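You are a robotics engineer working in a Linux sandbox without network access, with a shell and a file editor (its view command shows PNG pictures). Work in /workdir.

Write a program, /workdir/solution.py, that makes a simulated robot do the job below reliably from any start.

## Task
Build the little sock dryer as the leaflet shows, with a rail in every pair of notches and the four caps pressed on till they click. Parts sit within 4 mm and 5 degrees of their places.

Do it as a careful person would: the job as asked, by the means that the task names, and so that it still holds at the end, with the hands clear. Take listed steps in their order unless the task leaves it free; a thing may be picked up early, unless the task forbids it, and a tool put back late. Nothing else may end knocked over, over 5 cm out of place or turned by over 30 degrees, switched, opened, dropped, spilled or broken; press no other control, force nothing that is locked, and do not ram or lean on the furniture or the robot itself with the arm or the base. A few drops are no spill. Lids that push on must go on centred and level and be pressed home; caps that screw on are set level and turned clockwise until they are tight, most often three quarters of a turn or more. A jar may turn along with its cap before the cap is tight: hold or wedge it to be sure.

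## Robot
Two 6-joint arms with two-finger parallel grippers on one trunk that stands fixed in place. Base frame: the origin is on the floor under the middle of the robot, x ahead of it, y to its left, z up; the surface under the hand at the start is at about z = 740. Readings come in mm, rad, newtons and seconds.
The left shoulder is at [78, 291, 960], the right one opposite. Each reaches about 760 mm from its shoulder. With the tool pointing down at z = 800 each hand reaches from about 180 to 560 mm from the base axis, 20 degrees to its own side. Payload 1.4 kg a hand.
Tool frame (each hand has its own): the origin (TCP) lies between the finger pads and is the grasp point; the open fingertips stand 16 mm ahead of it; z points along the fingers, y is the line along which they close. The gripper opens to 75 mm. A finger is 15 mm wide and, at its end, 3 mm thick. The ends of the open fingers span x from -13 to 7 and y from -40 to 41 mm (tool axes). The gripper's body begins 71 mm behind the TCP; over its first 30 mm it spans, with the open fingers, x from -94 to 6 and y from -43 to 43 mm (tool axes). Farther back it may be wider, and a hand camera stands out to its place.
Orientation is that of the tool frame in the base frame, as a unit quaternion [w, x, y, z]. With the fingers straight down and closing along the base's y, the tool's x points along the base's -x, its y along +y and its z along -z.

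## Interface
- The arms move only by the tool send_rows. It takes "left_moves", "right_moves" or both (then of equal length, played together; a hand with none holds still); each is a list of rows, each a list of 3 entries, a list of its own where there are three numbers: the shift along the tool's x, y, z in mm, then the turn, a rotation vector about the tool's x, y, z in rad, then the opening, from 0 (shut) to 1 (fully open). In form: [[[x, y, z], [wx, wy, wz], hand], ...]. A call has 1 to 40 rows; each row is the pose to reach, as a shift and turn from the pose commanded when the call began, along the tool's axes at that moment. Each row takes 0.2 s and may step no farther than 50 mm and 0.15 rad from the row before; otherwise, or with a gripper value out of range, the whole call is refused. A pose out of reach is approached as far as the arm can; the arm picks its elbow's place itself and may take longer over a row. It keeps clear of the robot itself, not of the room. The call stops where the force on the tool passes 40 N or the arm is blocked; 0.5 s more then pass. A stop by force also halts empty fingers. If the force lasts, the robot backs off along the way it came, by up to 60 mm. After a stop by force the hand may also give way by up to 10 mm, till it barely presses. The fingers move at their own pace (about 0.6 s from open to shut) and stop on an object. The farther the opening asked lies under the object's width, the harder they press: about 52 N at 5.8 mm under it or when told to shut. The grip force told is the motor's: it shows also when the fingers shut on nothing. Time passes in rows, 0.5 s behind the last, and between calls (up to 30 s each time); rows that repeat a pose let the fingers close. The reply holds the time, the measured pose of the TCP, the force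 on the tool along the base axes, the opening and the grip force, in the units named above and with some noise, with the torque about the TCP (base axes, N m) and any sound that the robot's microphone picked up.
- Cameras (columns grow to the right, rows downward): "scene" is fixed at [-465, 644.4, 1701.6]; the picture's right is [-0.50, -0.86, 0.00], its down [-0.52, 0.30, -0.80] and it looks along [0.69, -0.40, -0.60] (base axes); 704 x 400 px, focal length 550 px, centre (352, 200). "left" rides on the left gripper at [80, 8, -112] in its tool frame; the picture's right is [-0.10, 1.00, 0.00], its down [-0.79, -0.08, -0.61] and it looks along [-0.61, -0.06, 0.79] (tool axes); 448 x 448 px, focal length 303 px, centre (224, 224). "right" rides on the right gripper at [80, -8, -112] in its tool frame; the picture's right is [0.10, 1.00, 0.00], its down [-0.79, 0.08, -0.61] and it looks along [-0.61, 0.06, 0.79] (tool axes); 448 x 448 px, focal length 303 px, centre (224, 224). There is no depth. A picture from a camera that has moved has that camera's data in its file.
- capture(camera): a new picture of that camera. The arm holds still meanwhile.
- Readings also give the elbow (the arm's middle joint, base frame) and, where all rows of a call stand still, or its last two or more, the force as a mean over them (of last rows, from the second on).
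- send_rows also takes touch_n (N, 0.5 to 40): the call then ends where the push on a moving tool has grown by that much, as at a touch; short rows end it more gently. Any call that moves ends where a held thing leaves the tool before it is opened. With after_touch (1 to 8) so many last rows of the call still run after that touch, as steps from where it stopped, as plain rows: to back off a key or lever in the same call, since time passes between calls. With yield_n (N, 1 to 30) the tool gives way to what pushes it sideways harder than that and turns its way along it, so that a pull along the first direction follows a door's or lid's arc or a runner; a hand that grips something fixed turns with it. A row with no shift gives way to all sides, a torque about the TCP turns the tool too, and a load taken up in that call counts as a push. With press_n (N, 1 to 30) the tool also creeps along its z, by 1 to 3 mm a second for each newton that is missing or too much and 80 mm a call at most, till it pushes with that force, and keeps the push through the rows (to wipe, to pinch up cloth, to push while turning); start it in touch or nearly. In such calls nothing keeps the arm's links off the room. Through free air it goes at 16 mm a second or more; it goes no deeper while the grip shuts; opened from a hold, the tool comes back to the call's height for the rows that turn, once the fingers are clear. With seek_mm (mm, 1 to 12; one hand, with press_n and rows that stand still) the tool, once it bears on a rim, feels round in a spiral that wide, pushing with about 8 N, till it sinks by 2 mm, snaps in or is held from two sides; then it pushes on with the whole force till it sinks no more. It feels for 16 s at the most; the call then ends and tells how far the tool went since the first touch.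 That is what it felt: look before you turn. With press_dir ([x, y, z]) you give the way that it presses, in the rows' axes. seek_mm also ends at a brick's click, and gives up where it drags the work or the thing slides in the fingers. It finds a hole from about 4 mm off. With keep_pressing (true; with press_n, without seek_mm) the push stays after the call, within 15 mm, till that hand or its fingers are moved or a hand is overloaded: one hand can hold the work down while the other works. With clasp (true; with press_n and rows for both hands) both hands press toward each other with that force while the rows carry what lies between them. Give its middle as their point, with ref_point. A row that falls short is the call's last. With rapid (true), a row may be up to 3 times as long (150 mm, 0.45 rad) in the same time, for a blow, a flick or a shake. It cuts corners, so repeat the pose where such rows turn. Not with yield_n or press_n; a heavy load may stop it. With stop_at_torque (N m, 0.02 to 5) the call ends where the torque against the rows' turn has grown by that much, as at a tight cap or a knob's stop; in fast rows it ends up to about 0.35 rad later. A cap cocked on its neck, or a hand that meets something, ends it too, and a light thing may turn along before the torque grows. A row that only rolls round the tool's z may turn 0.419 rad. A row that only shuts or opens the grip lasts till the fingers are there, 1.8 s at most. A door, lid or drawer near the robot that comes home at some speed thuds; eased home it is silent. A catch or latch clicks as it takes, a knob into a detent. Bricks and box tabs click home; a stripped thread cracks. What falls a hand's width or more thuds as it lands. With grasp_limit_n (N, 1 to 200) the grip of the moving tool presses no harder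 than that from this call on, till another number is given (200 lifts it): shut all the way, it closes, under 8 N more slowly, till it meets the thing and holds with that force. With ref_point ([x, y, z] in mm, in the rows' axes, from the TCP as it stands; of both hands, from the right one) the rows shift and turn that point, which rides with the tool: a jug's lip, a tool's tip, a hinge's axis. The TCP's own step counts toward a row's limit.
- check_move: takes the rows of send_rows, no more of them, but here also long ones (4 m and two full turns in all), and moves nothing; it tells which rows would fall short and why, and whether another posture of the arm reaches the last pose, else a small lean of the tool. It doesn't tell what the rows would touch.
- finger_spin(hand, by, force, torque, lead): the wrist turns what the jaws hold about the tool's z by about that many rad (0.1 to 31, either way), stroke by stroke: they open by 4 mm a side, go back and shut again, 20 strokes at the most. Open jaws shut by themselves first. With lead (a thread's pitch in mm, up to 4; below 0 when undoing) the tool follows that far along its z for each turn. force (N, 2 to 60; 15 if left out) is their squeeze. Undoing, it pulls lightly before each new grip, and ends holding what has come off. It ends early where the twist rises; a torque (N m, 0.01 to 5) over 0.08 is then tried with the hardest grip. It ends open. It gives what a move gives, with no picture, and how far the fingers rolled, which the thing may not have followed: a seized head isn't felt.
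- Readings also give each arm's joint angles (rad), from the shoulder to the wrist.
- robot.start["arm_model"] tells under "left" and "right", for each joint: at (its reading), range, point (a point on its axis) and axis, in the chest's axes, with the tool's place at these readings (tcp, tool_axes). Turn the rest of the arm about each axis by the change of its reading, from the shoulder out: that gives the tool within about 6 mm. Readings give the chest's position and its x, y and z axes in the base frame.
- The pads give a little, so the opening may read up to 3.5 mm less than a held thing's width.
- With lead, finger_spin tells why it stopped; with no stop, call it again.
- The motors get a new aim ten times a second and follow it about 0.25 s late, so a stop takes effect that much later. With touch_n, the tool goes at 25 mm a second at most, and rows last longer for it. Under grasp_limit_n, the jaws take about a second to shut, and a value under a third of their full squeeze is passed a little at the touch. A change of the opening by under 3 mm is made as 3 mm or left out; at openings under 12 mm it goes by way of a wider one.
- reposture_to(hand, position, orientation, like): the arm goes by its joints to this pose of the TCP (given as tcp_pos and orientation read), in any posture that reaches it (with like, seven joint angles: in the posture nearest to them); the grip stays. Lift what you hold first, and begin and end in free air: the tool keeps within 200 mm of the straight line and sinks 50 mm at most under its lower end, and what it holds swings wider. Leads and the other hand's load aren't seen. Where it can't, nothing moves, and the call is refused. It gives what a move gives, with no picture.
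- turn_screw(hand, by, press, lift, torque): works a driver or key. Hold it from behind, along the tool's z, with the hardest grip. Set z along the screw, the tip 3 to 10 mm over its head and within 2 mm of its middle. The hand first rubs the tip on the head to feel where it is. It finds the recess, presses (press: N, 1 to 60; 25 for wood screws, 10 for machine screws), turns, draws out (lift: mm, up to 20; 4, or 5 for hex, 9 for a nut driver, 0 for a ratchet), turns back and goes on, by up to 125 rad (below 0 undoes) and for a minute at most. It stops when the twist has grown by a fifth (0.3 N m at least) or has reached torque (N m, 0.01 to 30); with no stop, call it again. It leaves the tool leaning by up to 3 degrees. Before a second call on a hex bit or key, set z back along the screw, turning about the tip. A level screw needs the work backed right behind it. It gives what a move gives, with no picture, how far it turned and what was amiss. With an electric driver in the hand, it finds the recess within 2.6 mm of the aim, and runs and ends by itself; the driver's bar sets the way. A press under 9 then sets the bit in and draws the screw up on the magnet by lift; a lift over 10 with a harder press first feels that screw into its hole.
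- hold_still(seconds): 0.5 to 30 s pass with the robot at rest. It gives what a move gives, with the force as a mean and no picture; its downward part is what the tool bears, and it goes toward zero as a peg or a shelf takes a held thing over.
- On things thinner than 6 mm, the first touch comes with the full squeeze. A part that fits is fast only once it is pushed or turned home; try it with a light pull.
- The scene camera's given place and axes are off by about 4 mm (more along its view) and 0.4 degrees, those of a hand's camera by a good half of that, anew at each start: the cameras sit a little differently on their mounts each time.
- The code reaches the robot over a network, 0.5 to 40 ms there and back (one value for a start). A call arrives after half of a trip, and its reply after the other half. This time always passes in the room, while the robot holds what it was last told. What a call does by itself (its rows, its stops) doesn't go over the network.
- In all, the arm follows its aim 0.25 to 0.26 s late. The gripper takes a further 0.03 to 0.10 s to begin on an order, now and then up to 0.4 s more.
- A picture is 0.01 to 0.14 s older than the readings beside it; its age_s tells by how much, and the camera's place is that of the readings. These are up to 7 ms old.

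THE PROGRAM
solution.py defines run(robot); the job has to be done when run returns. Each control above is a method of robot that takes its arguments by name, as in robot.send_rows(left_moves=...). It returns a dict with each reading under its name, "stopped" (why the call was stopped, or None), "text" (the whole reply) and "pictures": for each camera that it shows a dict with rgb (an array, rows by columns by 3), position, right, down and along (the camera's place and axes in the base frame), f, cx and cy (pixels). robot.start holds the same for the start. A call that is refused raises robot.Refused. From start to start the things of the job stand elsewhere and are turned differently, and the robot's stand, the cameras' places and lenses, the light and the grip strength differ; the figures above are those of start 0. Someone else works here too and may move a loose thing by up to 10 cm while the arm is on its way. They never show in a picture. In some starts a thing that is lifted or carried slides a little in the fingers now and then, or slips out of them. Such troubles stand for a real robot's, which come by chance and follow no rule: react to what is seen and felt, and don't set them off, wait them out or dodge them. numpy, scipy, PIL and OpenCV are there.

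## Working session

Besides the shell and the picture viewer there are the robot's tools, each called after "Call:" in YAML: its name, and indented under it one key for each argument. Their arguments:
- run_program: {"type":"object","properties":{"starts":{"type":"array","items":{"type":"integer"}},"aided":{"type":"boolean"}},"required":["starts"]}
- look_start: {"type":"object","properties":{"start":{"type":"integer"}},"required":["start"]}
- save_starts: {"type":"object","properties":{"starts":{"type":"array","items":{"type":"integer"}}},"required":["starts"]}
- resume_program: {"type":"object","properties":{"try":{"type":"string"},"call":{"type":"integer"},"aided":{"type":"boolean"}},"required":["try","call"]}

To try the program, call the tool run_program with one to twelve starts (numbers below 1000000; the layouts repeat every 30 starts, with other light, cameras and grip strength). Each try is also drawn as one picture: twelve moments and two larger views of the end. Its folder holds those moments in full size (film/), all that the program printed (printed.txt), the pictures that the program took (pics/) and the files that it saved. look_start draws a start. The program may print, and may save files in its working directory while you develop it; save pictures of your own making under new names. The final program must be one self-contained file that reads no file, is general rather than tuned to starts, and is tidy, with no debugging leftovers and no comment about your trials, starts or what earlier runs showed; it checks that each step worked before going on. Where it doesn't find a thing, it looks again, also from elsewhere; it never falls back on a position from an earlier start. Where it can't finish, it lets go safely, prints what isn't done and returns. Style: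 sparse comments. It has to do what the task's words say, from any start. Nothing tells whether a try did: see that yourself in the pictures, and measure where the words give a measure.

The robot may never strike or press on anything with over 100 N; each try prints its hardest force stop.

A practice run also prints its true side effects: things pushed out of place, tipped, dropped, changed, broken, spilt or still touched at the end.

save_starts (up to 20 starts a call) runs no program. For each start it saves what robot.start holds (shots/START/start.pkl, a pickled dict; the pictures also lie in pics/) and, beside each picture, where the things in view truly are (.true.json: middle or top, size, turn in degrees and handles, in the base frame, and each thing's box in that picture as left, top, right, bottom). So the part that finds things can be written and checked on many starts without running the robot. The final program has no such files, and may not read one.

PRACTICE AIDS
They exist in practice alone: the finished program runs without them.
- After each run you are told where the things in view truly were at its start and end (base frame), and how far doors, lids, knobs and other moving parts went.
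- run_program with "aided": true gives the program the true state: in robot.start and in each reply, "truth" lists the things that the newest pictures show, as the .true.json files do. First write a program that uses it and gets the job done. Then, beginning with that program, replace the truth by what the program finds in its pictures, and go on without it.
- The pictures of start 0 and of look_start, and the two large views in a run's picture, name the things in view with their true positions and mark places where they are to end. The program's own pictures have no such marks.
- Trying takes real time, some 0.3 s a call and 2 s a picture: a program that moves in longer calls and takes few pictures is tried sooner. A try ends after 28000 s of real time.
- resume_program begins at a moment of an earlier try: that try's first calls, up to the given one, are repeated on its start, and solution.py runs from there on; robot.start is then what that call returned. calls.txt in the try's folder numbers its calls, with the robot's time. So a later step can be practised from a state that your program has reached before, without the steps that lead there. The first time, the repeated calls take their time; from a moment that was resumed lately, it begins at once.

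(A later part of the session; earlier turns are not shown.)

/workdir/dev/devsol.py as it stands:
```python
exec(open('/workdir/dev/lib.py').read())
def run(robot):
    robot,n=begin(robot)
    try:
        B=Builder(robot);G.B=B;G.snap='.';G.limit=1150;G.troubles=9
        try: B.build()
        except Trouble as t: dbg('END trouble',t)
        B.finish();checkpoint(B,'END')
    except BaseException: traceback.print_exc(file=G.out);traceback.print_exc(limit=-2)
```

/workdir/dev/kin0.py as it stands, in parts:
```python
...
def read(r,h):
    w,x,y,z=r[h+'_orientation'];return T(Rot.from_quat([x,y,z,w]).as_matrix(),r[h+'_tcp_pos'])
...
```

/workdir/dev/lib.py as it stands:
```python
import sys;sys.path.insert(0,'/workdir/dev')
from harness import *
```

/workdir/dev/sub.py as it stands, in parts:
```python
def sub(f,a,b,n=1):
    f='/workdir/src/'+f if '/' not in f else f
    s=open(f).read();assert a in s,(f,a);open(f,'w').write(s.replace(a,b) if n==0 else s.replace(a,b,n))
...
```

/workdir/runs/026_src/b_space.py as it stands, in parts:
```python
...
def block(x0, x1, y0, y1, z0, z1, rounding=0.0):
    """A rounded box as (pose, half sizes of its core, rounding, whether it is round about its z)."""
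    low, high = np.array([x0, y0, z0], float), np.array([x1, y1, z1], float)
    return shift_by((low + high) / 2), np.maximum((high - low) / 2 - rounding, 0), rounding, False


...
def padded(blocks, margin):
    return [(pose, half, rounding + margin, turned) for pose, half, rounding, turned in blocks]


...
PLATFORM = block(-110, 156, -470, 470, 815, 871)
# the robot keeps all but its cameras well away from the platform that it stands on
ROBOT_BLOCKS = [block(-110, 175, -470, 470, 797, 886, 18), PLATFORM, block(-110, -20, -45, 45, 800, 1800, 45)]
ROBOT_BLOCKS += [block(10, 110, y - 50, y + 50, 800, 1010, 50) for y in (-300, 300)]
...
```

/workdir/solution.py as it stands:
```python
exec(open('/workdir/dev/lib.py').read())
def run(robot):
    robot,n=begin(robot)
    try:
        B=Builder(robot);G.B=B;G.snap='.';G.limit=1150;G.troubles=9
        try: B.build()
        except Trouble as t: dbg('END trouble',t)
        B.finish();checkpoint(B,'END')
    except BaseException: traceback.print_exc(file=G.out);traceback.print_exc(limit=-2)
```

```bash
cd /workdir && python3 - <<'E'
exec(open('dev/sub.py').read())
sub('src/b_space.py','''# the robot keeps all but its cameras well away from the platform that it stands on
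ROBOT_BLOCKS = [block(-110, 175, -470, 470, 797, 886, 18), PLATFORM, block(-110, -20, -45, 45, 800, 1800, 45)]''','''# the robot keeps its arms well away from the platform that it stands on, and its cameras a little
ROBOT_BLOCKS = [block(-110, 175, -470, 470, 797, 886, 18), *padded([PLATFORM], 9), block(-110, -20, -45, 45, 800, 1800, 45)]''')
E
X="see |travel|guess|watch" W=130 dev/lg 026 136 186 262 | head -60; echo; X="see |travel|guess|watch" W=130 dev/lg 026 137 420 575 | head -60
```

```text
[187] doubt 0.48 misfit [ -1.8 -2. 113.6 -0.4 2.5 -1.6]
[190] settle 0.58 [ 0.1 0.4 105.9 0.1 -0. -0.4]
[191] push to 93.9 F 0 [ -4.6 1.1 101.8 0.4 1.4 0.3] f [-1.3 -2.5 4.3]
[192] push to 91.5 F 0 [ -5.5 2.2 101.2 0.4 1.8 0.8] f [-0.7 -0.8 5.9]
[193] push to 96.2 F 2 [ -2.4 0. 100.3 0.1 0.8 0.1] f [-1.1 1.3 1. ]
[194] push to 95.3 F 3 [-2.5 1.4 99.9 0.2 0.8 0.5] f [ 0.2 -0.9 6.6]
[194] STUCK 100.0
[199] examine 4.41 [-1. -0.4 0. -0.2 -0. 0.2] [0. 0.1]
[200] examine 4.41 [-1.1 -0.5 0.1 -0.2 -0. 0.3] [0.1 0.1]
[202] examine 4.35 [-0.9 -1.3 0.1 0.1 0. 0.7] [0.1 0. ]
[206] examine 4.35 [-0.9 -1.4 0. 0.1 0. 0.8] [0. 0.]
[214] TROUBLE the wide is not home
[214] MOVE right wi0 cost 9.0 w 26 tilt 89>90 at [-48.7 6.1 13. ] to [368. 187.6 862.8]
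[221] take at [ 0.2 0.3 -1.1 -0.2 0.2 -0.1]
[222] gap 25.1 26.0
[224] doubt 0.40 misfit [ -1.4 -0.8 100.3 -0.3 -0.3 0.7]
[226] doubt 0.28 misfit [ -1. -0.5 100.2 -0.2 -0.3 1. ]
[231] settle 0.56 [ 0. -0.3 105.4 -0.4 -0.2 0.6]
[232] push to 93.4 F 0 [ 0.8 -0.9 92.1 0.1 0.1 0.3] f [-0.5 -0.3 1.7]
[233] push to 76.1 F 0 [ 0.7 -0.6 73.8 0.1 -0.2 0.4] f [-1.6 -2. 1.1]
[234] push to 57.8 F 0 [ 0.9 -0.1 56. 0.1 -0.3 0.4] f [-2.8 -1.8 2.5]
[235] push to 40.0 F 0 [ 0.8 -0.3 39.2 0.1 -0.2 0.3] f [-2.4 -3.1 2.1]
[236] push to 23.2 F 0 [ 1.2 -0.5 22.3 0.1 -0.2 0.3] f [-3. -2.6 2.3]
[237] push to 6.3 F 0 [ 1.4 -0.6 5.3 0.2 -0.1 0.3] f [-1.6 -3.3 1. ]
[238] push to -1.5 F 0 [ 1. -0.9 0.3 0.2 0.3 -0.2] f [-2.1 -2.8 3.1]
[242] examine 0.86 [-0.3 0.3 -0.2 -0. 0.1 0.9] [-0.1 -0.2]
[243] examine 0.32 [-0. -0.1 0.2 -0.1 -0. 0.5] [0.2 0.2]
[243] CHECKPOINT wide clock 574 real 721 cpu 95
[243] MOVE right wi1 RELAY cost 23.0 w 26 tilt 20>20 at [55.9 10.3 13. ] to [290.9 -42.4 751.4]
[249] take at [-0.9 0.5 1. -0.1 0.3 0. ]
[250] gap 25.3 26.0
[260] put down 0.37

[420] settle 0.84 [-0.4 -0.5 39.1 0.1 -0.2 -0.1]
[421] push to 27.5 F 0 [ 0.1 -0. 21. -0. -0.8 -0.3] f [5.6 4.5 1.8]
[422] push to 5.0 F 0 [-2.3 1.2 -0.3 -0. -0.2 -0.1] f [5.8 5. 1.1]
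[426] examine 0.74 [-0.1 -0.1 0.7 -0.1 -0.2 0.9] [0.6 0.8]
[427] examine 0.57 [-0.1 0.2 0.2 -0.2 -0.1 0.9] [0.1 0.2]
[427] CHECKPOINT narrow clock 925 real 1081 cpu 132
[427] MOVE right na1 RELAY cost 40.8 w 10 tilt 35>34 at [-69.2 7.7 22.2] to [ 530.5 -107.7 762.4]
[438] take at [-7. -2.7 -8.1 -0.9 2.8 -0.3]
[439] gap 0.0 9.6
[441] TROUBLE the narrow was not gripped
[448] MOVE right na1 RELAY cost 45.0 w 10 tilt 35>34 at [-69.2 7.7 22.2] to [ 538.5 -127.2 762.4]
[457] take at [ 1.6 1.3 1. -0.1 0.5 0.1]
[458] gap 8.6 9.6
[467] put down 0.51
[477] MOVE right na1 cost 10.1 w 26 tilt 30>90 at [61.2 7.4 13. ] to [341.6 273. 962.9]
[488] take at [ -4.8 -2.2 -11.5 -0.3 2.4 -0.3]
[489] gap 0.0 26.0
[491] TROUBLE the narrow was not gripped
[498] MOVE right na1 RELAY cost 53.3 w 10 tilt 23>22 at [69.2 9.3 21. ] to [ 362.3 -105.6 762.4]
[504] take at [ 0.3 -0.6 0.2 -0.1 0.1 0. ]
[505] gap 8.5 9.6
[512] put down 1.02
[523] MOVE right na1 cost 12.4 w 26 tilt 20>90 at [-62.9 10.3 13. ] to [341.6 272.7 962.9]
[529] take at [ 0. -0.1 -0.2 0.1 0.3 -0.2]
[530] gap 25.1 26.0
[533] NOTE far from command [ 7.6 73.2 -96.6 36.1 9.8 4.1]
[536] doubt 1.85 misfit [-0.6 -0.4 58.3 0.3 2.3 0.5]
[538] doubt 10.43 misfit [-0.6 -0.4 58.3 0.3 2.3 0.5]
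[540] doubt 10.44 misfit [-0.7 -0.4 58.3 0.3 2.4 0.5]
[543] doubt 10.44 misfit [-0.6 -0.4 58.3 0.3 2.4 0.5]
[545] doubt 10.44 misfit [-0.7 -0.4 58.3 0.3 2.4 0.5]
[547] doubt 10.44 misfit [-0.7 -0.4 58.3 0.3 2.4 0.5]
[548] TROUBLE the narrow cannot be seen over its place
[552] doubt 2.03 misfit [ 5. -0.7 43.9 -0.2 -2.1 -0.2]
[554] doubt 0.72 misfit [ 4.2 -1.2 43.1 -1.3 -2.3 0. ]
[555] NOTE far from command [ -0.6 225.4 -405.4 199.2 11.6 -0.1]
[562] NOTE far from command [ 0.7 22.2 -83.4 42. 9.4 7.4]
[564] NOTE far from command [ -0.4 53.9 -101. 64.2 2. -2. ]
[566] settle 3.12 [ 2.6 -1.1 44.7 -0.5 1.4 -0.2]
[567] push to 32.7 F 0 [ 0.8 -0.2 16.3 -1.5 -1.3 -0.1] f [-1.8 -0.7 -1.8]
[568] push to 0.3 F 0 [ 0.2 -0.6 1.5 -0.5 0.5 0.1] f [2.7 3.3 2.5]
[569] push to -1.5 F 0 [ 0.3 -0.5 1.4 -0.4 0.6 0. ] f [-0.5 -0.2 2.4]
[570] push to -1.5 F 2 [ 0.5 -0.7 0.6 -0.4 0.4 0. ] f [-2.1 -1. 3.3]
[574] examine 0.83 [-0.1 0.7 -0.1 -1.3 0.4 0.6] [ 0. -0.3]
[575] examine 0.63 [-0. 0.7 -0. -1.1 0.3 0.6] [ 0.1 -0.2]
[575] CHECKPOINT cap clock 1230 real 1449 cpu 179
```

```bash
cd /workdir && cat dev/p2.py | head -30; (timeout 500 python3 dev/p2.py 4 14 > v/p2a.txt 2>&1 &) ; timeout 500 python3 dev/p2.py 28 17 > v/p2b.txt 2>&1; sleep 20; cut -c1-260 v/p2a.txt v/p2b.txt | head -40
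```

```text
exec(open('/workdir/dev/lib.py').read());exec(open('/workdir/dev/seed.py').read())
def desc(m,t):
    a=m.part.pose@m.from_twin@m.grip;b=m.seat.pose()@m.to_twin@m.grip;ti=lambda x:np.degrees(np.arccos(-x[2,2]))
    return '%s%s%s%.0f(w%.0f,%.0f>%.0f)'%(m.part.kind[0],m.hand[0].upper(),'~' if isinstance(m.seat,Spot) else '',m.cost,m.width,ti(a),ti(b))
for n in map(int,sys.argv[1:]):
    class Rb: start=pickle.load(open(f'/workdir/shots/{n}/start.pkl','rb'))
    W=World(Rb);seed(W,n);P=Planner(W);t=time.time();out=[]
    for k in range(2):
        m=P.building_site()
        if m: out.append(desc(m,t));W.base.put(None,m.seat.pose(),0)
    out.append('base %s %.0f |'%(W.base.pose[:2,3].round(),heading(W.base.pose)/DEG))
    for seat in [s for st in leaflet(W.base) for s in st]:
        parts=[p for p in W.of_kind(seat.kind) if p.seat is None]
        for k in range(4):
            m=P.plan(parts,seat,k)
            if m is None: break
            out.append(desc(m,t))if m.cost>14 or m.seat is not seat else 0;m.part.put(None,getattr(m.seat,'rest',m.seat.pose()),0)
            if m.seat is seat: break
        if m is None or m.seat is not seat: out.append('FAIL-'+seat.kind);seat.part=parts[0];parts[0].put(None,seat.pose(),0)
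        else: seat.part=m.part
        seat.part.seat=seat
    print(n,'%.0fs'%(time.time()-t),' '.join(out),flush=True)
4 55s bL~8(w12,0>0) bL~5(w12,0>0) base [334. 134.] -35 | wL~18(w12,0>0) wL15(w10,33>33) nL15(w10,33>33) cR~13(w17,30>18) cL~20(w17,30>35) cR~25(w17,20>45)
14 37s bL~1(w12,0>0) base [348.  53.] -46 | wL15(w10,19>19) wL15(w10,39>39) cR15(w17,25>70) cR~21(w17,30>35) cR~23(w17,30>35) cR~22(w17,30>35)
28 43s bL~7(w12,0>0) bL~5(w12,0>0) base [334. 134.] -35 | wL15(w10,33>33) nL15(w10,33>33) cR~14(w17,30>30) cR~22(w17,30>35) cL~26(w17,15>25)
17 42s bL~15(w12,0>0) base [385. 190.] -25 | nR~34(w10,34>34) cR16(w17,20>70) cR~20(w17,20>20) cL~33(w17,50>20) cL18(w17,15>90)
```

```bash
cd /workdir && timeout 400 python3 dev/fake.py 3 2>&1 | tail -2; rm -rf runs/027_src; cp -r src runs/027_src; rm -rf runs/01[0-8]_start*/s0*.pkl; cmp solution.py dev/devsol.py
```

```text
Not in place: 2 x narrow arm
Not in place: 4 x cap
```

Call:
run_program:
  starts: [153,175,160,154,164,178,167,166,163,150]

```text
start 153: the program ran to its end; ended at 1756 s after 744 calls; force stops 1, the hardest at 40 N; side effects: none; picture: runs/027_start153/film.png
truly, at the start (base frame, mm): dryer base middle [472.0, 146.0, 760.0], turned -86.0 degrees; drying rail middle [437.0, 594.0, 771.0], turned -9.0 degrees; drying rail middle [432.0, 564.0, 771.0], turned -9.0 degrees; drying rail middle [428.0, 535.0, 771.0], turned -9.0 degrees; drying rail middle [423.0, 505.0, 771.0], turned -9.0 degrees; drying rail middle [418.0, 475.0, 771.0], turned -9.0 degrees; drying rail middle [414.0, 446.0, 771.0], turned -9.0 degrees; drying rail middle [409.0, 416.0, 771.0], turned -9.0 degrees; drying rail middle [405.0, 386.0, 771.0], turned -9.0 degrees; dryer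 upright middle [290.0, -270.0, 876.0], turned -90.0 degrees; dryer upright middle [360.0, -269.0, 876.0], turned -89.0 degrees; dryer upright middle [430.0, -270.0, 876.0], turned -90.0 degrees; dryer upright middle [500.0, -270.0, 876.0], turned -90.0 degrees; wide dryer arm middle [395.0, -75.0, 764.0], turned 0.0 degrees; wide dryer arm middle [395.0, -118.0, 764.0], turned 0.0 degrees; narrow dryer arm middle [395.0, -161.0, 764.0], turned 0.0 degrees
truly, at the end (base frame, mm): dryer base middle [373.0, 130.0, 760.0], turned -29.0 degrees; drying rail middle [373.0, 130.0, 980.0], turned -29.0 degrees; drying rail middle [344.0, 77.0, 980.0], turned -29.0 degrees; drying rail middle [403.0, 182.0, 880.0], turned -29.0 degrees; drying rail middle [420.0, 213.0, 880.0], turned -29.0 degrees; drying rail middle [374.0, 130.0, 880.0], turned -29.0 degrees; drying rail middle [403.0, 182.0, 980.0], turned -29.0 degrees; drying rail middle [327.0, 47.0, 880.0], turned -29.0 degrees; drying rail middle [344.0, 77.0, 880.0], turned -29.0 degrees; dryer upright middle [501.0, 92.0, 873.0], turned -40.0 degrees; dryer upright middle [274.0, 219.0, 873.0], turned -25.0 degrees; dryer upright middle [472.0, 42.0, 873.0], turned -44.0 degrees; dryer upright middle [246.0, 168.0, 873.0], turned -15.0 degrees; wide dryer arm middle [260.0, 194.0, 876.0], turned 61.0 degrees; wide dryer arm middle [487.0, 67.0, 876.0], turned 61.0 degrees; narrow dryer arm middle [260.0, 194.0, 976.0], turned 61.0 degrees
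The sock dryer is built.

start 175: the program ran to its end; ended at 1087 s after 496 calls; force stops 0; side effects: none; picture: runs/027_start175/film.png
truly, at the start (base frame, mm): dryer base middle [485.0, 57.0, 760.0], turned 104.0 degrees; drying rail middle [498.0, 505.0, 771.0], turned -8.0 degrees; drying rail middle [493.0, 475.0, 771.0], turned -8.0 degrees; drying rail middle [489.0, 445.0, 771.0], turned -8.0 degrees; drying rail middle [485.0, 416.0, 771.0], turned -8.0 degrees; drying rail middle [480.0, 386.0, 771.0], turned -8.0 degrees; drying rail middle [476.0, 356.0, 771.0], turned -8.0 degrees; drying rail middle [472.0, 327.0, 771.0], turned -8.0 degrees; drying rail middle [467.0, 297.0, 771.0], turned -8.0 degrees; dryer upright middle [340.0, -370.0, 876.0], turned -90.0 degrees; dryer upright middle [410.0, -370.0, 876.0], turned -90.0 degrees; dryer upright middle [480.0, -370.0, 876.0], turned -90.0 degrees; dryer upright middle [550.0, -370.0, 876.0], turned -90.0 degrees; wide dryer arm middle [445.0, -175.0, 764.0], turned 0.0 degrees; wide dryer arm middle [445.0, -218.0, 764.0], turned 0.0 degrees; narrow dryer arm middle [630.0, -355.0, 752.0], turned -83.0 degrees
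truly, at the end (base frame, mm): dryer base middle [424.0, 42.0, 760.0], turned 123.0 degrees; drying rail middle [498.0, 505.0, 771.0], turned -8.0 degrees; drying rail middle [493.0, 475.0, 771.0], turned -8.0 degrees; drying rail middle [489.0, 445.0, 771.0], turned -8.0 degrees; drying rail middle [345.0, -10.0, 880.0], turned -57.0 degrees; drying rail middle [374.0, 9.0, 880.0], turned -57.0 degrees; drying rail middle [425.0, 40.0, 880.0], turned -57.0 degrees; drying rail middle [473.0, 76.0, 880.0], turned -57.0 degrees; drying rail middle [503.0, 95.0, 880.0], turned -57.0 degrees; dryer upright middle [377.0, 167.0, 873.0], turned -27.0 degrees; dryer upright middle [520.0, -51.0, 873.0], turned -45.0 degrees; dryer upright middle [328.0, 135.0, 873.0], turned -12.0 degrees; dryer upright middle [471.0, -83.0, 873.0], turned -44.0 degrees; wide dryer arm middle [353.0, 151.0, 876.0], turned 33.0 degrees; wide dryer arm middle [495.0, -67.0, 876.0], turned 33.0 degrees; narrow dryer arm middle [400.0, -435.0, 752.0], turned 178.0 degrees
Traceback (most recent call last):
  File "/workdir/src/e_arm.py", line 195, in call
    reply = getattr(self.robot, control)(**arguments)
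  File "/workdir/dev/harness.py", line 45, in f
    if G.n>G.limit or G.troubles<0: raise Abort
                                    ^^^^^^^^^^^
harness.Abort

start 160: the program ran to its end; ended at 1885 s after 833 calls; force stops 0; side effects: none; picture: runs/027_start160/film.png
truly, at the start (base frame, mm): dryer base middle [591.0, 13.0, 760.0], turned 179.0 degrees; drying rail middle [485.0, 442.0, 771.0], turned 25.0 degrees; drying rail middle [498.0, 415.0, 771.0], turned 25.0 degrees; drying rail middle [511.0, 388.0, 771.0], turned 25.0 degrees; drying rail middle [523.0, 360.0, 771.0], turned 25.0 degrees; drying rail middle [536.0, 333.0, 771.0], turned 25.0 degrees; drying rail middle [548.0, 306.0, 771.0], turned 25.0 degrees; drying rail middle [561.0, 279.0, 771.0], turned 25.0 degrees; drying rail middle [574.0, 251.0, 771.0], turned 25.0 degrees; dryer upright middle [440.0, -370.0, 876.0], turned -90.0 degrees; dryer upright middle [510.0, -370.0, 876.0], turned -90.0 degrees; dryer upright middle [580.0, -370.0, 876.0], turned -90.0 degrees; dryer upright middle [650.0, -370.0, 876.0], turned -90.0 degrees; wide dryer arm middle [545.0, -175.0, 764.0], turned 0.0 degrees; wide dryer arm middle [545.0, -218.0, 764.0], turned 0.0 degrees; narrow dryer arm middle [696.0, -295.0, 764.0], turned -91.0 degrees
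truly, at the end (base frame, mm): dryer base middle [494.0, -10.0, 760.0], turned -180.0 degrees; drying rail middle [494.0, -10.0, 880.0], turned 0.0 degrees; drying rail middle [496.0, -70.0, 880.0], turned 0.0 degrees; drying rail middle [494.0, 50.0, 880.0], turned 0.0 degrees; drying rail middle [494.0, 85.0, 880.0], turned 0.0 degrees; drying rail middle [496.0, -105.0, 880.0], turned 0.0 degrees; drying rail middle [496.0, -70.0, 980.0], turned 0.0 degrees; drying rail middle [494.0, 50.0, 980.0], turned 0.0 degrees; drying rail middle [496.0, -10.0, 980.0], turned 0.0 degrees; dryer upright middle [624.0, 20.0, 873.0], turned -75.0 degrees; dryer upright middle [624.0, -38.0, 873.0], turned -44.0 degrees; dryer upright middle [364.0, 19.0, 873.0], turned -30.0 degrees; wide dryer arm middle [624.0, -9.0, 876.0], turned 91.0 degrees; wide dryer arm middle [364.0, -11.0, 876.0], turned 90.0 degrees; narrow dryer arm middle [624.0, -9.0, 976.0], turned -90.0 degrees; narrow dryer arm middle [364.0, -11.0, 976.0], turned 90.0 degrees
The sock dryer is built.

start 154: the program ran to its end; ended at 1679 s after 734 calls; force stops 0; side effects: none; picture: runs/027_start154/film.png
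truly, at the start (base frame, mm): dryer base middle [494.0, 122.0, 760.0], turned -88.0 degrees; drying rail middle [430.0, 652.0, 771.0], turned 2.0 degrees; drying rail middle [431.0, 622.0, 771.0], turned 2.0 degrees; drying rail middle [432.0, 592.0, 771.0], turned 2.0 degrees; drying rail middle [433.0, 562.0, 771.0], turned 2.0 degrees; drying rail middle [434.0, 532.0, 771.0], turned 2.0 degrees; drying rail middle [435.0, 502.0, 771.0], turned 2.0 degrees; drying rail middle [436.0, 472.0, 771.0], turned 2.0 degrees; drying rail middle [436.0, 442.0, 771.0], turned 2.0 degrees; dryer upright middle [290.0, -270.0, 876.0], turned -90.0 degrees; dryer upright middle [360.0, -270.0, 876.0], turned -90.0 degrees; dryer upright middle [430.0, -270.0, 876.0], turned -90.0 degrees; dryer upright middle [500.0, -270.0, 876.0], turned -90.0 degrees; wide dryer arm middle [395.0, -75.0, 764.0], turned 0.0 degrees; wide dryer arm middle [395.0, -118.0, 764.0], turned 0.0 degrees; narrow dryer arm middle [395.0, -161.0, 764.0], turned 0.0 degrees
truly, at the end (base frame, mm): dryer base middle [392.0, 142.0, 760.0], turned -42.0 degrees; drying rail middle [391.0, 143.0, 880.0], turned -42.0 degrees; drying rail middle [433.0, 186.0, 980.0], turned -42.0 degrees; drying rail middle [392.0, 142.0, 980.0], turned -43.0 degrees; drying rail middle [326.0, 74.0, 880.0], turned -42.0 degrees; drying rail middle [351.0, 99.0, 980.0], turned -43.0 degrees; drying rail middle [351.0, 98.0, 880.0], turned -42.0 degrees; drying rail middle [433.0, 186.0, 880.0], turned -43.0 degrees; drying rail middle [455.0, 213.0, 880.0], turned -42.0 degrees; dryer upright middle [315.0, 252.0, 873.0], turned -102.0 degrees; dryer upright middle [507.0, 76.0, 873.0], turned -56.0 degrees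; dryer upright middle [276.0, 209.0, 873.0], turned -28.0 degrees; dryer upright middle [468.0, 34.0, 873.0], turned -56.0 degrees; wide dryer arm middle [488.0, 55.0, 876.0], turned 47.0 degrees; wide dryer arm middle [296.0, 230.0, 876.0], turned 47.0 degrees; narrow dryer arm middle [296.0, 230.0, 976.0], turned 47.0 degrees
The sock dryer is built.

start 164: the program ran to its end; ended at 1977 s after 848 calls; force stops 0; side effects: none; picture: runs/027_start164/film.png
truly, at the start (base frame, mm): dryer base middle [452.0, 43.0, 760.0], turned -69.0 degrees; drying rail middle [442.0, 475.0, 771.0], turned -1.0 degrees; drying rail middle [442.0, 445.0, 771.0], turned -1.0 degrees; drying rail middle [441.0, 415.0, 771.0], turned -1.0 degrees; drying rail middle [440.0, 385.0, 771.0], turned -1.0 degrees; drying rail middle [440.0, 355.0, 771.0], turned -1.0 degrees; drying rail middle [439.0, 325.0, 771.0], turned -1.0 degrees; drying rail middle [438.0, 295.0, 771.0], turned -1.0 degrees; drying rail middle [438.0, 265.0, 771.0], turned -1.0 degrees; dryer upright middle [290.0, -370.0, 876.0], turned -90.0 degrees; dryer upright middle [360.0, -370.0, 876.0], turned -90.0 degrees; dryer upright middle [430.0, -370.0, 876.0], turned -90.0 degrees; dryer upright middle [500.0, -370.0, 876.0], turned -90.0 degrees; wide dryer arm middle [395.0, -175.0, 764.0], turned 0.0 degrees; wide dryer arm middle [395.0, -218.0, 764.0], turned 0.0 degrees; narrow dryer arm middle [395.0, -261.0, 764.0], turned 0.0 degrees
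truly, at the end (base frame, mm): dryer base middle [381.0, 42.0, 760.0], turned -42.0 degrees; drying rail middle [383.0, 40.0, 880.0], turned -42.0 degrees; drying rail middle [342.0, -3.0, 980.0], turned -42.0 degrees; drying rail middle [381.0, 42.0, 980.0], turned -42.0 degrees; drying rail middle [421.0, 87.0, 980.0], turned -42.0 degrees; drying rail middle [343.0, -4.0, 880.0], turned -42.0 degrees; drying rail middle [319.0, -30.0, 880.0], turned -42.0 degrees; drying rail middle [445.0, 113.0, 880.0], turned -42.0 degrees; drying rail middle [422.0, 86.0, 880.0], turned -42.0 degrees; dryer upright middle [498.0, -23.0, 873.0], turned -44.0 degrees; dryer upright middle [303.0, 150.0, 873.0], turned -8.0 degrees; dryer upright middle [459.0, -66.0, 873.0], turned -41.0 degrees; dryer upright middle [265.0, 107.0, 873.0], turned -10.0 degrees; wide dryer arm middle [478.0, -45.0, 876.0], turned 48.0 degrees; wide dryer arm middle [284.0, 129.0, 876.0], turned 48.0 degrees; narrow dryer arm middle [478.0, -45.0, 976.0], turned 48.0 degrees
The sock dryer is built.

start 178: the program ran to its end; ended at 1581 s after 674 calls; force stops 0; side effects: none; picture: runs/027_start178/film.png
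truly, at the start (base frame, mm): dryer base middle [480.0, 138.0, 760.0], turned -81.0 degrees; drying rail middle [403.0, 561.0, 771.0], turned -2.0 degrees; drying rail middle [402.0, 532.0, 771.0], turned -2.0 degrees; drying rail middle [400.0, 502.0, 771.0], turned -2.0 degrees; drying rail middle [399.0, 472.0, 771.0], turned -2.0 degrees; drying rail middle [398.0, 442.0, 771.0], turned -2.0 degrees; drying rail middle [397.0, 412.0, 771.0], turned -2.0 degrees; drying rail middle [396.0, 382.0, 771.0], turned -2.0 degrees; drying rail middle [394.0, 352.0, 771.0], turned -2.0 degrees; dryer upright middle [290.0, -270.0, 876.0], turned -90.0 degrees; dryer upright middle [360.0, -270.0, 876.0], turned -90.0 degrees; dryer upright middle [430.0, -270.0, 876.0], turned -90.0 degrees; dryer upright middle [500.0, -270.0, 876.0], turned -90.0 degrees; wide dryer arm middle [395.0, -75.0, 764.0], turned 0.0 degrees; wide dryer arm middle [583.0, -259.0, 752.0], turned -98.0 degrees; narrow dryer arm middle [395.0, -161.0, 764.0], turned 0.0 degrees
truly, at the end (base frame, mm): dryer base middle [370.0, 134.0, 760.0], turned -33.0 degrees; drying rail middle [368.0, 135.0, 980.0], turned -33.0 degrees; drying rail middle [336.0, 84.0, 880.0], turned -33.0 degrees; drying rail middle [402.0, 184.0, 980.0], turned -33.0 degrees; drying rail middle [403.0, 184.0, 880.0], turned -33.0 degrees; drying rail middle [336.0, 84.0, 980.0], turned -33.0 degrees; drying rail middle [317.0, 54.0, 880.0], turned -33.0 degrees; drying rail middle [370.0, 133.0, 880.0], turned -33.0 degrees; drying rail middle [421.0, 214.0, 880.0], turned -33.0 degrees; dryer upright middle [495.0, 87.0, 873.0], turned -46.0 degrees; dryer upright middle [276.0, 229.0, 873.0], turned -93.0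 degrees; dryer upright middle [463.0, 38.0, 873.0], turned -47.0 degrees; dryer upright middle [245.0, 180.0, 873.0], turned -18.0 degrees; wide dryer arm middle [261.0, 204.0, 876.0], turned 57.0 degrees; wide dryer arm middle [479.0, 63.0, 876.0], turned -123.0 degrees; narrow dryer arm middle [261.0, 204.0, 976.0], turned 58.0 degrees
The sock dryer is built.

start 167: the program ran to its end; ended at 1701 s after 725 calls; force stops 0; side effects: none; picture: runs/027_start167/film.png
truly, at the start (base frame, mm): dryer base middle [478.0, 197.0, 760.0], turned -88.0 degrees; drying rail middle [447.0, 655.0, 771.0], turned -9.0 degrees; drying rail middle [442.0, 626.0, 771.0], turned -9.0 degrees; drying rail middle [437.0, 596.0, 771.0], turned -9.0 degrees; drying rail middle [432.0, 566.0, 771.0], turned -9.0 degrees; drying rail middle [428.0, 537.0, 771.0], turned -9.0 degrees; drying rail middle [423.0, 507.0, 771.0], turned -9.0 degrees; drying rail middle [418.0, 478.0, 771.0], turned -9.0 degrees; drying rail middle [414.0, 448.0, 771.0], turned -9.0 degrees; dryer upright middle [340.0, -220.0, 876.0], turned -90.0 degrees; dryer upright middle [410.0, -220.0, 876.0], turned -90.0 degrees; dryer upright middle [480.0, -220.0, 876.0], turned -90.0 degrees; dryer upright middle [550.0, -220.0, 876.0], turned -90.0 degrees; wide dryer arm middle [445.0, -25.0, 764.0], turned 0.0 degrees; wide dryer arm middle [445.0, -68.0, 764.0], turned 0.0 degrees; narrow dryer arm middle [629.0, -55.0, 752.0], turned 89.0 degrees
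truly, at the end (base frame, mm): dryer base middle [430.0, 184.0, 760.0], turned -46.0 degrees; drying rail middle [498.0, 250.0, 880.0], turned -46.0 degrees; drying rail middle [473.0, 226.0, 980.0], turned -46.0 degrees; drying rail middle [429.0, 185.0, 980.0], turned -46.0 degrees; drying rail middle [386.0, 143.0, 880.0], turned -46.0 degrees; drying rail middle [472.0, 227.0, 880.0], turned -46.0 degrees; drying rail middle [429.0, 185.0, 880.0], turned -46.0 degrees; drying rail middle [361.0, 119.0, 880.0], turned -46.0 degrees; drying rail middle [387.0, 142.0, 980.0], turned -46.0 degrees; dryer upright middle [360.0, 297.0, 873.0], turned -14.0 degrees; dryer upright middle [542.0, 111.0, 873.0], turned -46.0 degrees; dryer upright middle [319.0, 257.0, 873.0], turned -6.0 degrees; dryer upright middle [500.0, 71.0, 873.0], turned -62.0 degrees; wide dryer arm middle [521.0, 91.0, 876.0], turned 44.0 degrees; wide dryer arm middle [339.0, 277.0, 876.0], turned 45.0 degrees; narrow dryer arm middle [521.0, 91.0, 976.0], turned 44.0 degrees
The sock dryer is built.

start 166: the program ran to its end; ended at 1505 s after 640 calls; force stops 0; side effects: none; picture: runs/027_start166/film.png
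truly, at the start (base frame, mm): dryer base middle [538.0, 38.0, 760.0], turned -88.0 degrees; drying rail middle [414.0, 480.0, 771.0], turned 2.0 degrees; drying rail middle [415.0, 450.0, 771.0], turned 2.0 degrees; drying rail middle [416.0, 420.0, 771.0], turned 2.0 degrees; drying rail middle [417.0, 390.0, 771.0], turned 2.0 degrees; drying rail middle [418.0, 360.0, 771.0], turned 2.0 degrees; drying rail middle [419.0, 330.0, 771.0], turned 2.0 degrees; drying rail middle [420.0, 300.0, 771.0], turned 2.0 degrees; drying rail middle [421.0, 270.0, 771.0], turned 2.0 degrees; dryer upright middle [340.0, -370.0, 876.0], turned -90.0 degrees; dryer upright middle [410.0, -370.0, 876.0], turned -90.0 degrees; dryer upright middle [480.0, -370.0, 876.0], turned -90.0 degrees; dryer upright middle [550.0, -370.0, 876.0], turned -90.0 degrees; wide dryer arm middle [453.0, -128.0, 753.0], turned -1.0 degrees; wide dryer arm middle [445.0, -218.0, 764.0], turned 0.0 degrees; narrow dryer arm middle [609.0, -284.0, 764.0], turned -176.0 degrees
truly, at the end (base frame, mm): dryer base middle [355.0, 60.0, 760.0], turned -85.0 degrees; drying rail middle [295.0, 56.0, 881.0], turned -85.0 degrees; drying rail middle [355.0, 61.0, 980.0], turned -85.0 degrees; drying rail middle [260.0, 54.0, 881.0], turned -85.0 degrees; drying rail middle [415.0, 64.0, 980.0], turned -85.0 degrees; drying rail middle [355.0, 59.0, 880.0], turned -85.0 degrees; drying rail middle [415.0, 64.0, 880.0], turned -85.0 degrees; drying rail middle [450.0, 67.0, 880.0], turned -85.0 degrees; drying rail middle [295.0, 56.0, 981.0], turned -85.0 degrees; dryer upright middle [373.0, 192.0, 873.0], turned -26.0 degrees; dryer upright middle [316.0, 187.0, 874.0], turned -10.0 degrees;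 dryer upright middle [395.0, -68.0, 873.0], turned -41.0 degrees; dryer upright middle [337.0, -72.0, 873.0], turned -41.0 degrees; wide dryer arm middle [366.0, -70.0, 876.0], turned 4.0 degrees; wide dryer arm middle [345.0, 189.0, 876.0], turned 4.0 degrees; narrow dryer arm middle [366.0, -70.0, 976.0], turned -175.0 degrees
The sock dryer is built.

start 163: the program ran to its end; ended at 1611 s after 701 calls; force stops 0; side effects: none; picture: runs/027_start163/film.png
truly, at the start (base frame, mm): dryer base middle [487.0, 152.0, 760.0], turned -86.0 degrees; drying rail middle [464.0, 609.0, 771.0], turned -14.0 degrees; drying rail middle [457.0, 580.0, 771.0], turned -14.0 degrees; drying rail middle [450.0, 551.0, 771.0], turned -14.0 degrees; drying rail middle [443.0, 522.0, 771.0], turned -14.0 degrees; drying rail middle [436.0, 492.0, 771.0], turned -14.0 degrees; drying rail middle [429.0, 463.0, 771.0], turned -14.0 degrees; drying rail middle [422.0, 434.0, 771.0], turned -14.0 degrees; drying rail middle [415.0, 405.0, 771.0], turned -14.0 degrees; dryer upright middle [340.0, -271.0, 876.0], turned -92.0 degrees; dryer upright middle [410.0, -270.0, 876.0], turned -90.0 degrees; dryer upright middle [480.0, -270.0, 876.0], turned -90.0 degrees; dryer upright middle [550.0, -270.0, 876.0], turned -90.0 degrees; wide dryer arm middle [445.0, -77.0, 764.0], turned 0.0 degrees; wide dryer arm middle [601.0, -233.0, 764.0], turned 79.0 degrees; narrow dryer arm middle [445.0, -161.0, 764.0], turned 0.0 degrees
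truly, at the end (base frame, mm): dryer base middle [420.0, 130.0, 760.0], turned -29.0 degrees; drying rail middle [466.0, 213.0, 880.0], turned -29.0 degrees; drying rail middle [449.0, 183.0, 880.0], turned -29.0 degrees; drying rail middle [373.0, 47.0, 880.0], turned -29.0 degrees; drying rail middle [391.0, 78.0, 880.0], turned -29.0 degrees; drying rail middle [391.0, 78.0, 980.0], turned -29.0 degrees; drying rail middle [421.0, 130.0, 880.0], turned -29.0 degrees; drying rail middle [449.0, 182.0, 980.0], turned -29.0 degrees; drying rail middle [419.0, 130.0, 980.0], turned -29.0 degrees; dryer upright middle [548.0, 92.0, 873.0], turned -62.0 degrees; dryer upright middle [320.0, 218.0, 873.0], turned -105.0 degrees; dryer upright middle [520.0, 42.0, 873.0], turned -61.0 degrees; dryer upright middle [292.0, 168.0, 873.0], turned -28.0 degrees; wide dryer arm middle [534.0, 67.0, 876.0], turned 61.0 degrees; wide dryer arm middle [306.0, 193.0, 876.0], turned 61.0 degrees; narrow dryer arm middle [534.0, 67.0, 976.0], turned 61.0 degrees
The sock dryer is built.

start 150: the program ran to its end; ended at 2481 s after 981 calls; force stops 0; side effects: none; picture: runs/027_start150/film.png
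truly, at the start (base frame, mm): dryer base middle [541.0, 163.0, 760.0], turned 9.0 degrees; drying rail middle [493.0, 566.0, 771.0], turned 16.0 degrees; drying rail middle [501.0, 537.0, 771.0], turned 16.0 degrees; drying rail middle [510.0, 508.0, 771.0], turned 16.0 degrees; drying rail middle [518.0, 479.0, 771.0], turned 16.0 degrees; drying rail middle [526.0, 450.0, 771.0], turned 16.0 degrees; drying rail middle [534.0, 421.0, 771.0], turned 16.0 degrees; drying rail middle [542.0, 392.0, 771.0], turned 16.0 degrees; drying rail middle [550.0, 363.0, 771.0], turned 16.0 degrees; dryer upright middle [390.0, -220.0, 876.0], turned -90.0 degrees; dryer upright middle [460.0, -220.0, 876.0], turned -90.0 degrees; dryer upright middle [530.0, -220.0, 876.0], turned -90.0 degrees; dryer upright middle [600.0, -220.0, 876.0], turned -90.0 degrees; wide dryer arm middle [495.0, -25.0, 764.0], turned 0.0 degrees; wide dryer arm middle [495.0, -68.0, 764.0], turned 0.0 degrees; narrow dryer arm middle [495.0, -111.0, 764.0], turned 0.0 degrees
truly, at the end (base frame, mm): dryer base middle [489.0, 199.0, 760.0], turned 0.0 degrees; drying rail middle [493.0, 259.0, 939.0], turned 0.0 degrees; drying rail middle [489.0, 200.0, 981.0], turned 0.0 degrees; drying rail middle [488.0, 140.0, 980.0], turned 0.0 degrees; drying rail middle [488.0, 259.0, 880.0], turned 0.0 degrees; drying rail middle [491.0, 139.0, 881.0], turned 0.0 degrees; drying rail middle [491.0, 104.0, 881.0], turned 0.0 degrees; drying rail middle [488.0, 294.0, 880.0], turned 0.0 degrees; drying rail middle [489.0, 199.0, 881.0], turned 0.0 degrees; dryer upright middle [619.0, 229.0, 873.0], turned -34.0 degrees; dryer upright middle [618.0, 171.0, 874.0], turned -33.0 degrees; dryer upright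 middle [359.0, 228.0, 873.0], turned -33.0 degrees; dryer upright middle [359.0, 169.0, 873.0], turned -34.0 degrees; wide dryer arm middle [359.0, 198.0, 876.0], turned 90.0 degrees; wide dryer arm middle [618.0, 200.0, 876.0], turned 90.0 degrees; narrow dryer arm middle [359.0, 140.0, 975.0], turned -91.0 degrees
Traceback (most recent call last):
  File "/workdir/src/e_arm.py", line 195, in call
    reply = getattr(self.robot, control)(**arguments)
  File "/workdir/dev/harness.py", line 45, in f
    if G.n>G.limit or G.troubles<0: raise Abort
                                    ^^^^^^^^^^^
harness.Abort
```

```bash
cd /workdir; for s in 153 160 154 164 178 167 166 163; do echo "== $s"; grep -aE "TROUBLE|DROPPED|Traceback|leant|thud" runs/027_start$s/log.txt | cut -c1-110 | head -8; done; echo == 175; grep -aE "TROUBLE|DROPPED|out of reach|MOVE|heard|STUCK|take at|gap|put down" runs/027_start175/log.txt | awk -F'[][]' '$2>335' | cut -c1-150
```

```text
== 153
[209] TROUBLE the wide was not gripped
[590] TROUBLE the right arm was stopped (stopped in row 4 (right hand): the force on the tool passed its limit
== 160
[458] TROUBLE the right arm was stopped (right hand out of reach, approached as far as the arm can)
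[460] TROUBLE the right arm was stopped (right hand out of reach, approached as far as the arm can)
[462] TROUBLE the right arm was stopped (right hand out of reach, approached as far as the arm can)
[464] TROUBLE the right arm was stopped (right hand out of reach, approached as far as the arm can)
[466] TROUBLE the right arm was stopped (right hand out of reach, approached as far as the arm can)
[468] TROUBLE the right arm was stopped (right hand out of reach, approached as far as the arm can)
== 154
[583] TROUBLE the cap is not home
== 164
[184] TROUBLE the wide was not gripped
[208] TROUBLE the wide was not gripped
[275] TROUBLE the wide is not home
[798] TROUBLE the rail is not where it was
== 178
== 167
== 166
== 163
== 175
[345] TROUBLE the rail is not home
[345] MOVE left ra3  cost 1.4 w 8 tilt 12>19 at [3.7 1.4 5.2] to [376.7   9.6 880.1]
[351] take at [-0.5 -1.3  0.4  0.1 -0.  -0.3]
[352] gap 6.8 8
[383] MOVE left ra4  cost 1.3 w 8 tilt 12>12 at [ 3.7 -0.   5.3] to [347.2  -9.3 880.2]
[390] take at [-0.8 -0.3  0.6  0.6  0.2 -0.6]
[391] gap 6.8 8
[426] MOVE right na0  cost 4.5 w 12 tilt 30>30 at [70.2  0.  22.7] to [355.7 152.3 963. ]
[433] take at [-1.6 -0.2  0.6 -0.   0.2 -0.1]
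[434] gap 11.2 12.0
[451] MOVE right na1 RELAY cost 42.0 w 10 tilt 38>38 at [69.2  7.1 23. ] to [ 402.1 -421.3  751.4]
[459] take at [-0.1  0.2 -1.5 -0.7 -0.2 -0.3]
[460] gap 8.6 9.6
[467] put down 0.5
[477] MOVE right na1  cost 13.0 w 26 tilt 30>90 at [61.2 -7.4 13. ] to [498.2 -65.9 963.2]
[480] REPLY right hand out of reach, approached as far as the arm can row 33 (row 33: the arm would meet the robot's body; short by 4.0 mm and 0.0 rad
[480] TROUBLE the right arm was stopped (right hand out of reach, approached as far as the arm can)
[480] MOVE right na1  cost 19.5 w 26 tilt 30>90 at [61.2 -7.4 13. ] to [498.2 -65.9 963.2]
[482] REPLY right hand out of reach, approached as far as the arm can row 29 (row 29: the arm would meet the robot's body; short by 4.0 mm and 0.0 rad
[482] TROUBLE the right arm was stopped (right hand out of reach, approached as far as the arm can)
[482] MOVE right na1  cost 26.0 w 26 tilt 30>90 at [61.2 -7.4 13. ] to [498.2 -65.9 963.2]
[484] REPLY right hand out of reach, approached as far as the arm can row 29 (row 29: the arm would meet the robot's body; short by 4.0 mm and 0.0 rad
[484] TROUBLE the right arm was stopped (right hand out of reach, approached as far as the arm can)
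[484] MOVE right na1  cost 32.5 w 26 tilt 30>90 at [61.2 -7.4 13. ] to [498.2 -65.9 963.2]
[486] REPLY right hand out of reach, approached as far as the arm can row 1 (row 1: the arm would meet the robot's body; short by 9.0 mm and 0.017 rad
[486] TROUBLE the right arm was stopped (right hand out of reach, approached as far as the arm can)
[486] MOVE right na1  cost 39.0 w 26 tilt 30>90 at [61.2 -7.4 13. ] to [498.2 -65.9 963.2]
[488] REPLY right hand out of reach, approached as far as the arm can row 1 (row 1: the arm would meet the robot's body; short by 9.0 mm and 0.017 rad
[488] TROUBLE the right arm was stopped (right hand out of reach, approached as far as the arm can)
[488] MOVE right na1  cost 45.5 w 26 tilt 30>90 at [61.2 -7.4 13. ] to [498.2 -65.9 963.2]
[490] REPLY right hand out of reach, approached as far as the arm can row 1 (row 1: the arm would meet the robot's body; short by 11.0 mm and 0.017 ra
[490] TROUBLE the right arm was stopped (right hand out of reach, approached as far as the arm can)
[490] MOVE right na1  cost 52.0 w 26 tilt 30>90 at [61.2 -7.4 13. ] to [498.2 -65.9 963.2]
[492] REPLY right hand out of reach, approached as far as the arm can row 1 (row 1: the arm would meet the robot's body; short by 11.0 mm and 0.017 ra
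[492] TROUBLE the right arm was stopped (right hand out of reach, approached as far as the arm can)
[492] MOVE right na1  cost 58.5 w 26 tilt 30>90 at [61.2 -7.4 13. ] to [498.2 -65.9 963.2]
[494] REPLY right hand out of reach, approached as far as the arm can row 1 (row 1: the arm would meet the robot's body; short by 9.0 mm and 0.017 rad
[494] TROUBLE the right arm was stopped (right hand out of reach, approached as far as the arm can)
[494] MOVE right na1  cost 65.0 w 26 tilt 30>90 at [61.2 -7.4 13. ] to [498.2 -65.9 963.2]
[496] REPLY right hand out of reach, approached as far as the arm can row 1 (row 1: the arm would meet the robot's body; short by 11.0 mm and 0.017 ra
[496] TROUBLE the right arm was stopped (right hand out of reach, approached as far as the arm can)
[496] MOVE right na1 RELAY cost 69.3 w 10 tilt 6>6 at [-69.2  11.7  28.6] to [321.   -3.6 751.4]
```

```bash
cd /workdir && grep -aE "TROUBLE|DROPPED|out of reach|MOVE|heard|STUCK|NOTE|CHECKP" runs/027_start150/log.txt | awk -F'[][]' '$2>335' | cut -c1-140
```

```text
[361] NOTE audit [4, 4, 4, 4, 4] [0.4 1.2 1.  0.7 0.9]
[361] CHECKPOINT narrow clock 765 real 1012 cpu 154
[367] MOVE left na1  cost 15.6 w 10 tilt 46>45 at [ 69.2 -10.3  28.6] to [587.8 136.4 963. ]
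[382] TROUBLE the narrow was not gripped
[415] MOVE right na0 RELAY cost 38.8 w 10 tilt 33>33 at [-69.2   8.6  30.8] to [ 569.1 -105.5  751. ]
[465] MOVE left na0  cost 15.6 w 10 tilt 46>45 at [-69.2 -10.3  28.6] to [587.8 136.6 963. ]
[480] TROUBLE the narrow was not gripped
[515] MOVE left na0  cost 22.1 w 10 tilt 46>45 at [-69.2 -10.3  28.6] to [587.8 136.7 963. ]
[528] TROUBLE the narrow was not gripped
[563] MOVE left na0  cost 31.6 w 10 tilt 52>52 at [-69.2  -7.8  28. ] to [587.7 136.7 963. ]
[581] TROUBLE the base was moved
[604] CHECKPOINT narrow clock 1451 real 1758 cpu 283
[604] MOVE left na1 RELAY cost 246.7 w 26 tilt 33>20 at [52.9 10.3 13. ] to [289.1 407.5 751.4]
[633] MOVE left na1 RELAY cost 29.2 w 26 tilt 10>10 at [49.8  9.4 13. ] to [423.7  51.5 751.4]
[657] MOVE right na1  cost 5.2 w 26 tilt 20>90 at [-48.2  -8.5  13. ] to [354.1 201.5 963.1]
[662] TROUBLE the narrow is not where it was
[669] MOVE right na1  cost 11.7 w 26 tilt 30>90 at [66.8 -9.9 13. ] to [354.1 201.6 963.2]
[691] TROUBLE the narrow cannot be seen over its place
[707] TROUBLE the narrow cannot be seen over its place
[724] CHECKPOINT cap clock 1805 real 2155 cpu 354
[750] MOVE left ca3  cost 9.8 w 17 tilt 40>40 at [ 8.3  0.  19.1] to [613.2 231.8 989.5]
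[771] REPLY heard snap
[774] CHECKPOINT cap clock 1960 real 2316 cpu 390
[774] MOVE left ca1  cost 10.4 w 17 tilt 51>50 at [ 6.6 -6.6 15.5] to [613.5 173.8 989.6]
[791] REPLY heard snap
[795] CHECKPOINT cap clock 2015 real 2419 cpu 396
[795] MOVE left ca2  cost 4.3 w 17 tilt 30>30 at [ 3.6 -6.2 18.4] to [353.7 230.1 989.7]
[816] STUCK 9.5
[825] REPLY heard snap
[828] CHECKPOINT cap clock 2091 real 2554 cpu 410
[828] MOVE right ca0 RELAY cost 30.0 w 19 tilt 15>0 at [-12.    2.5   9.5] to [ 418.9 -131.8  759.4]
[857] MOVE left ca0  cost 9.2 w 17 tilt 40>50 at [ 6.9  4.  19.9] to [353.7 172.3 989.8]
[878] REPLY heard snap
[881] CHECKPOINT rail clock 2223 real 2777 cpu 433
[881] MOVE left ra2  cost 1.5 w 8 tilt 24>24 at [ 4.7 -0.   4.5] to [483.9 142.2 980.3]
[908] CHECKPOINT rail clock 2291 real 2900 cpu 447
[908] MOVE left ra1  cost 1.5 w 8 tilt 24>24 at [ 4.7 -0.   4.5] to [484.7 202.6 980.2]
[931] CHECKPOINT rail clock 2337 real 2983 cpu 457
[931] MOVE left ra0  cost 1.4 w 8 tilt 24>24 at [ 4.7 -0.   4.5] to [485.5 262.5 980.3]
[967] TROUBLE the rail is not home
[967] MOVE left ra0  cost 5.7 w 8 tilt 28>24 at [-35.3   0.    4.5] to [484.9 262.4 980.5]
[970] TROUBLE the rail is not where it was
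[978] MOVE left ra0  cost 9.9 w 8 tilt 36>36 at [-74.5   0.    3.4] to [484.9 262.4 980.5]
[981] TROUBLE the rail is not where it was
```

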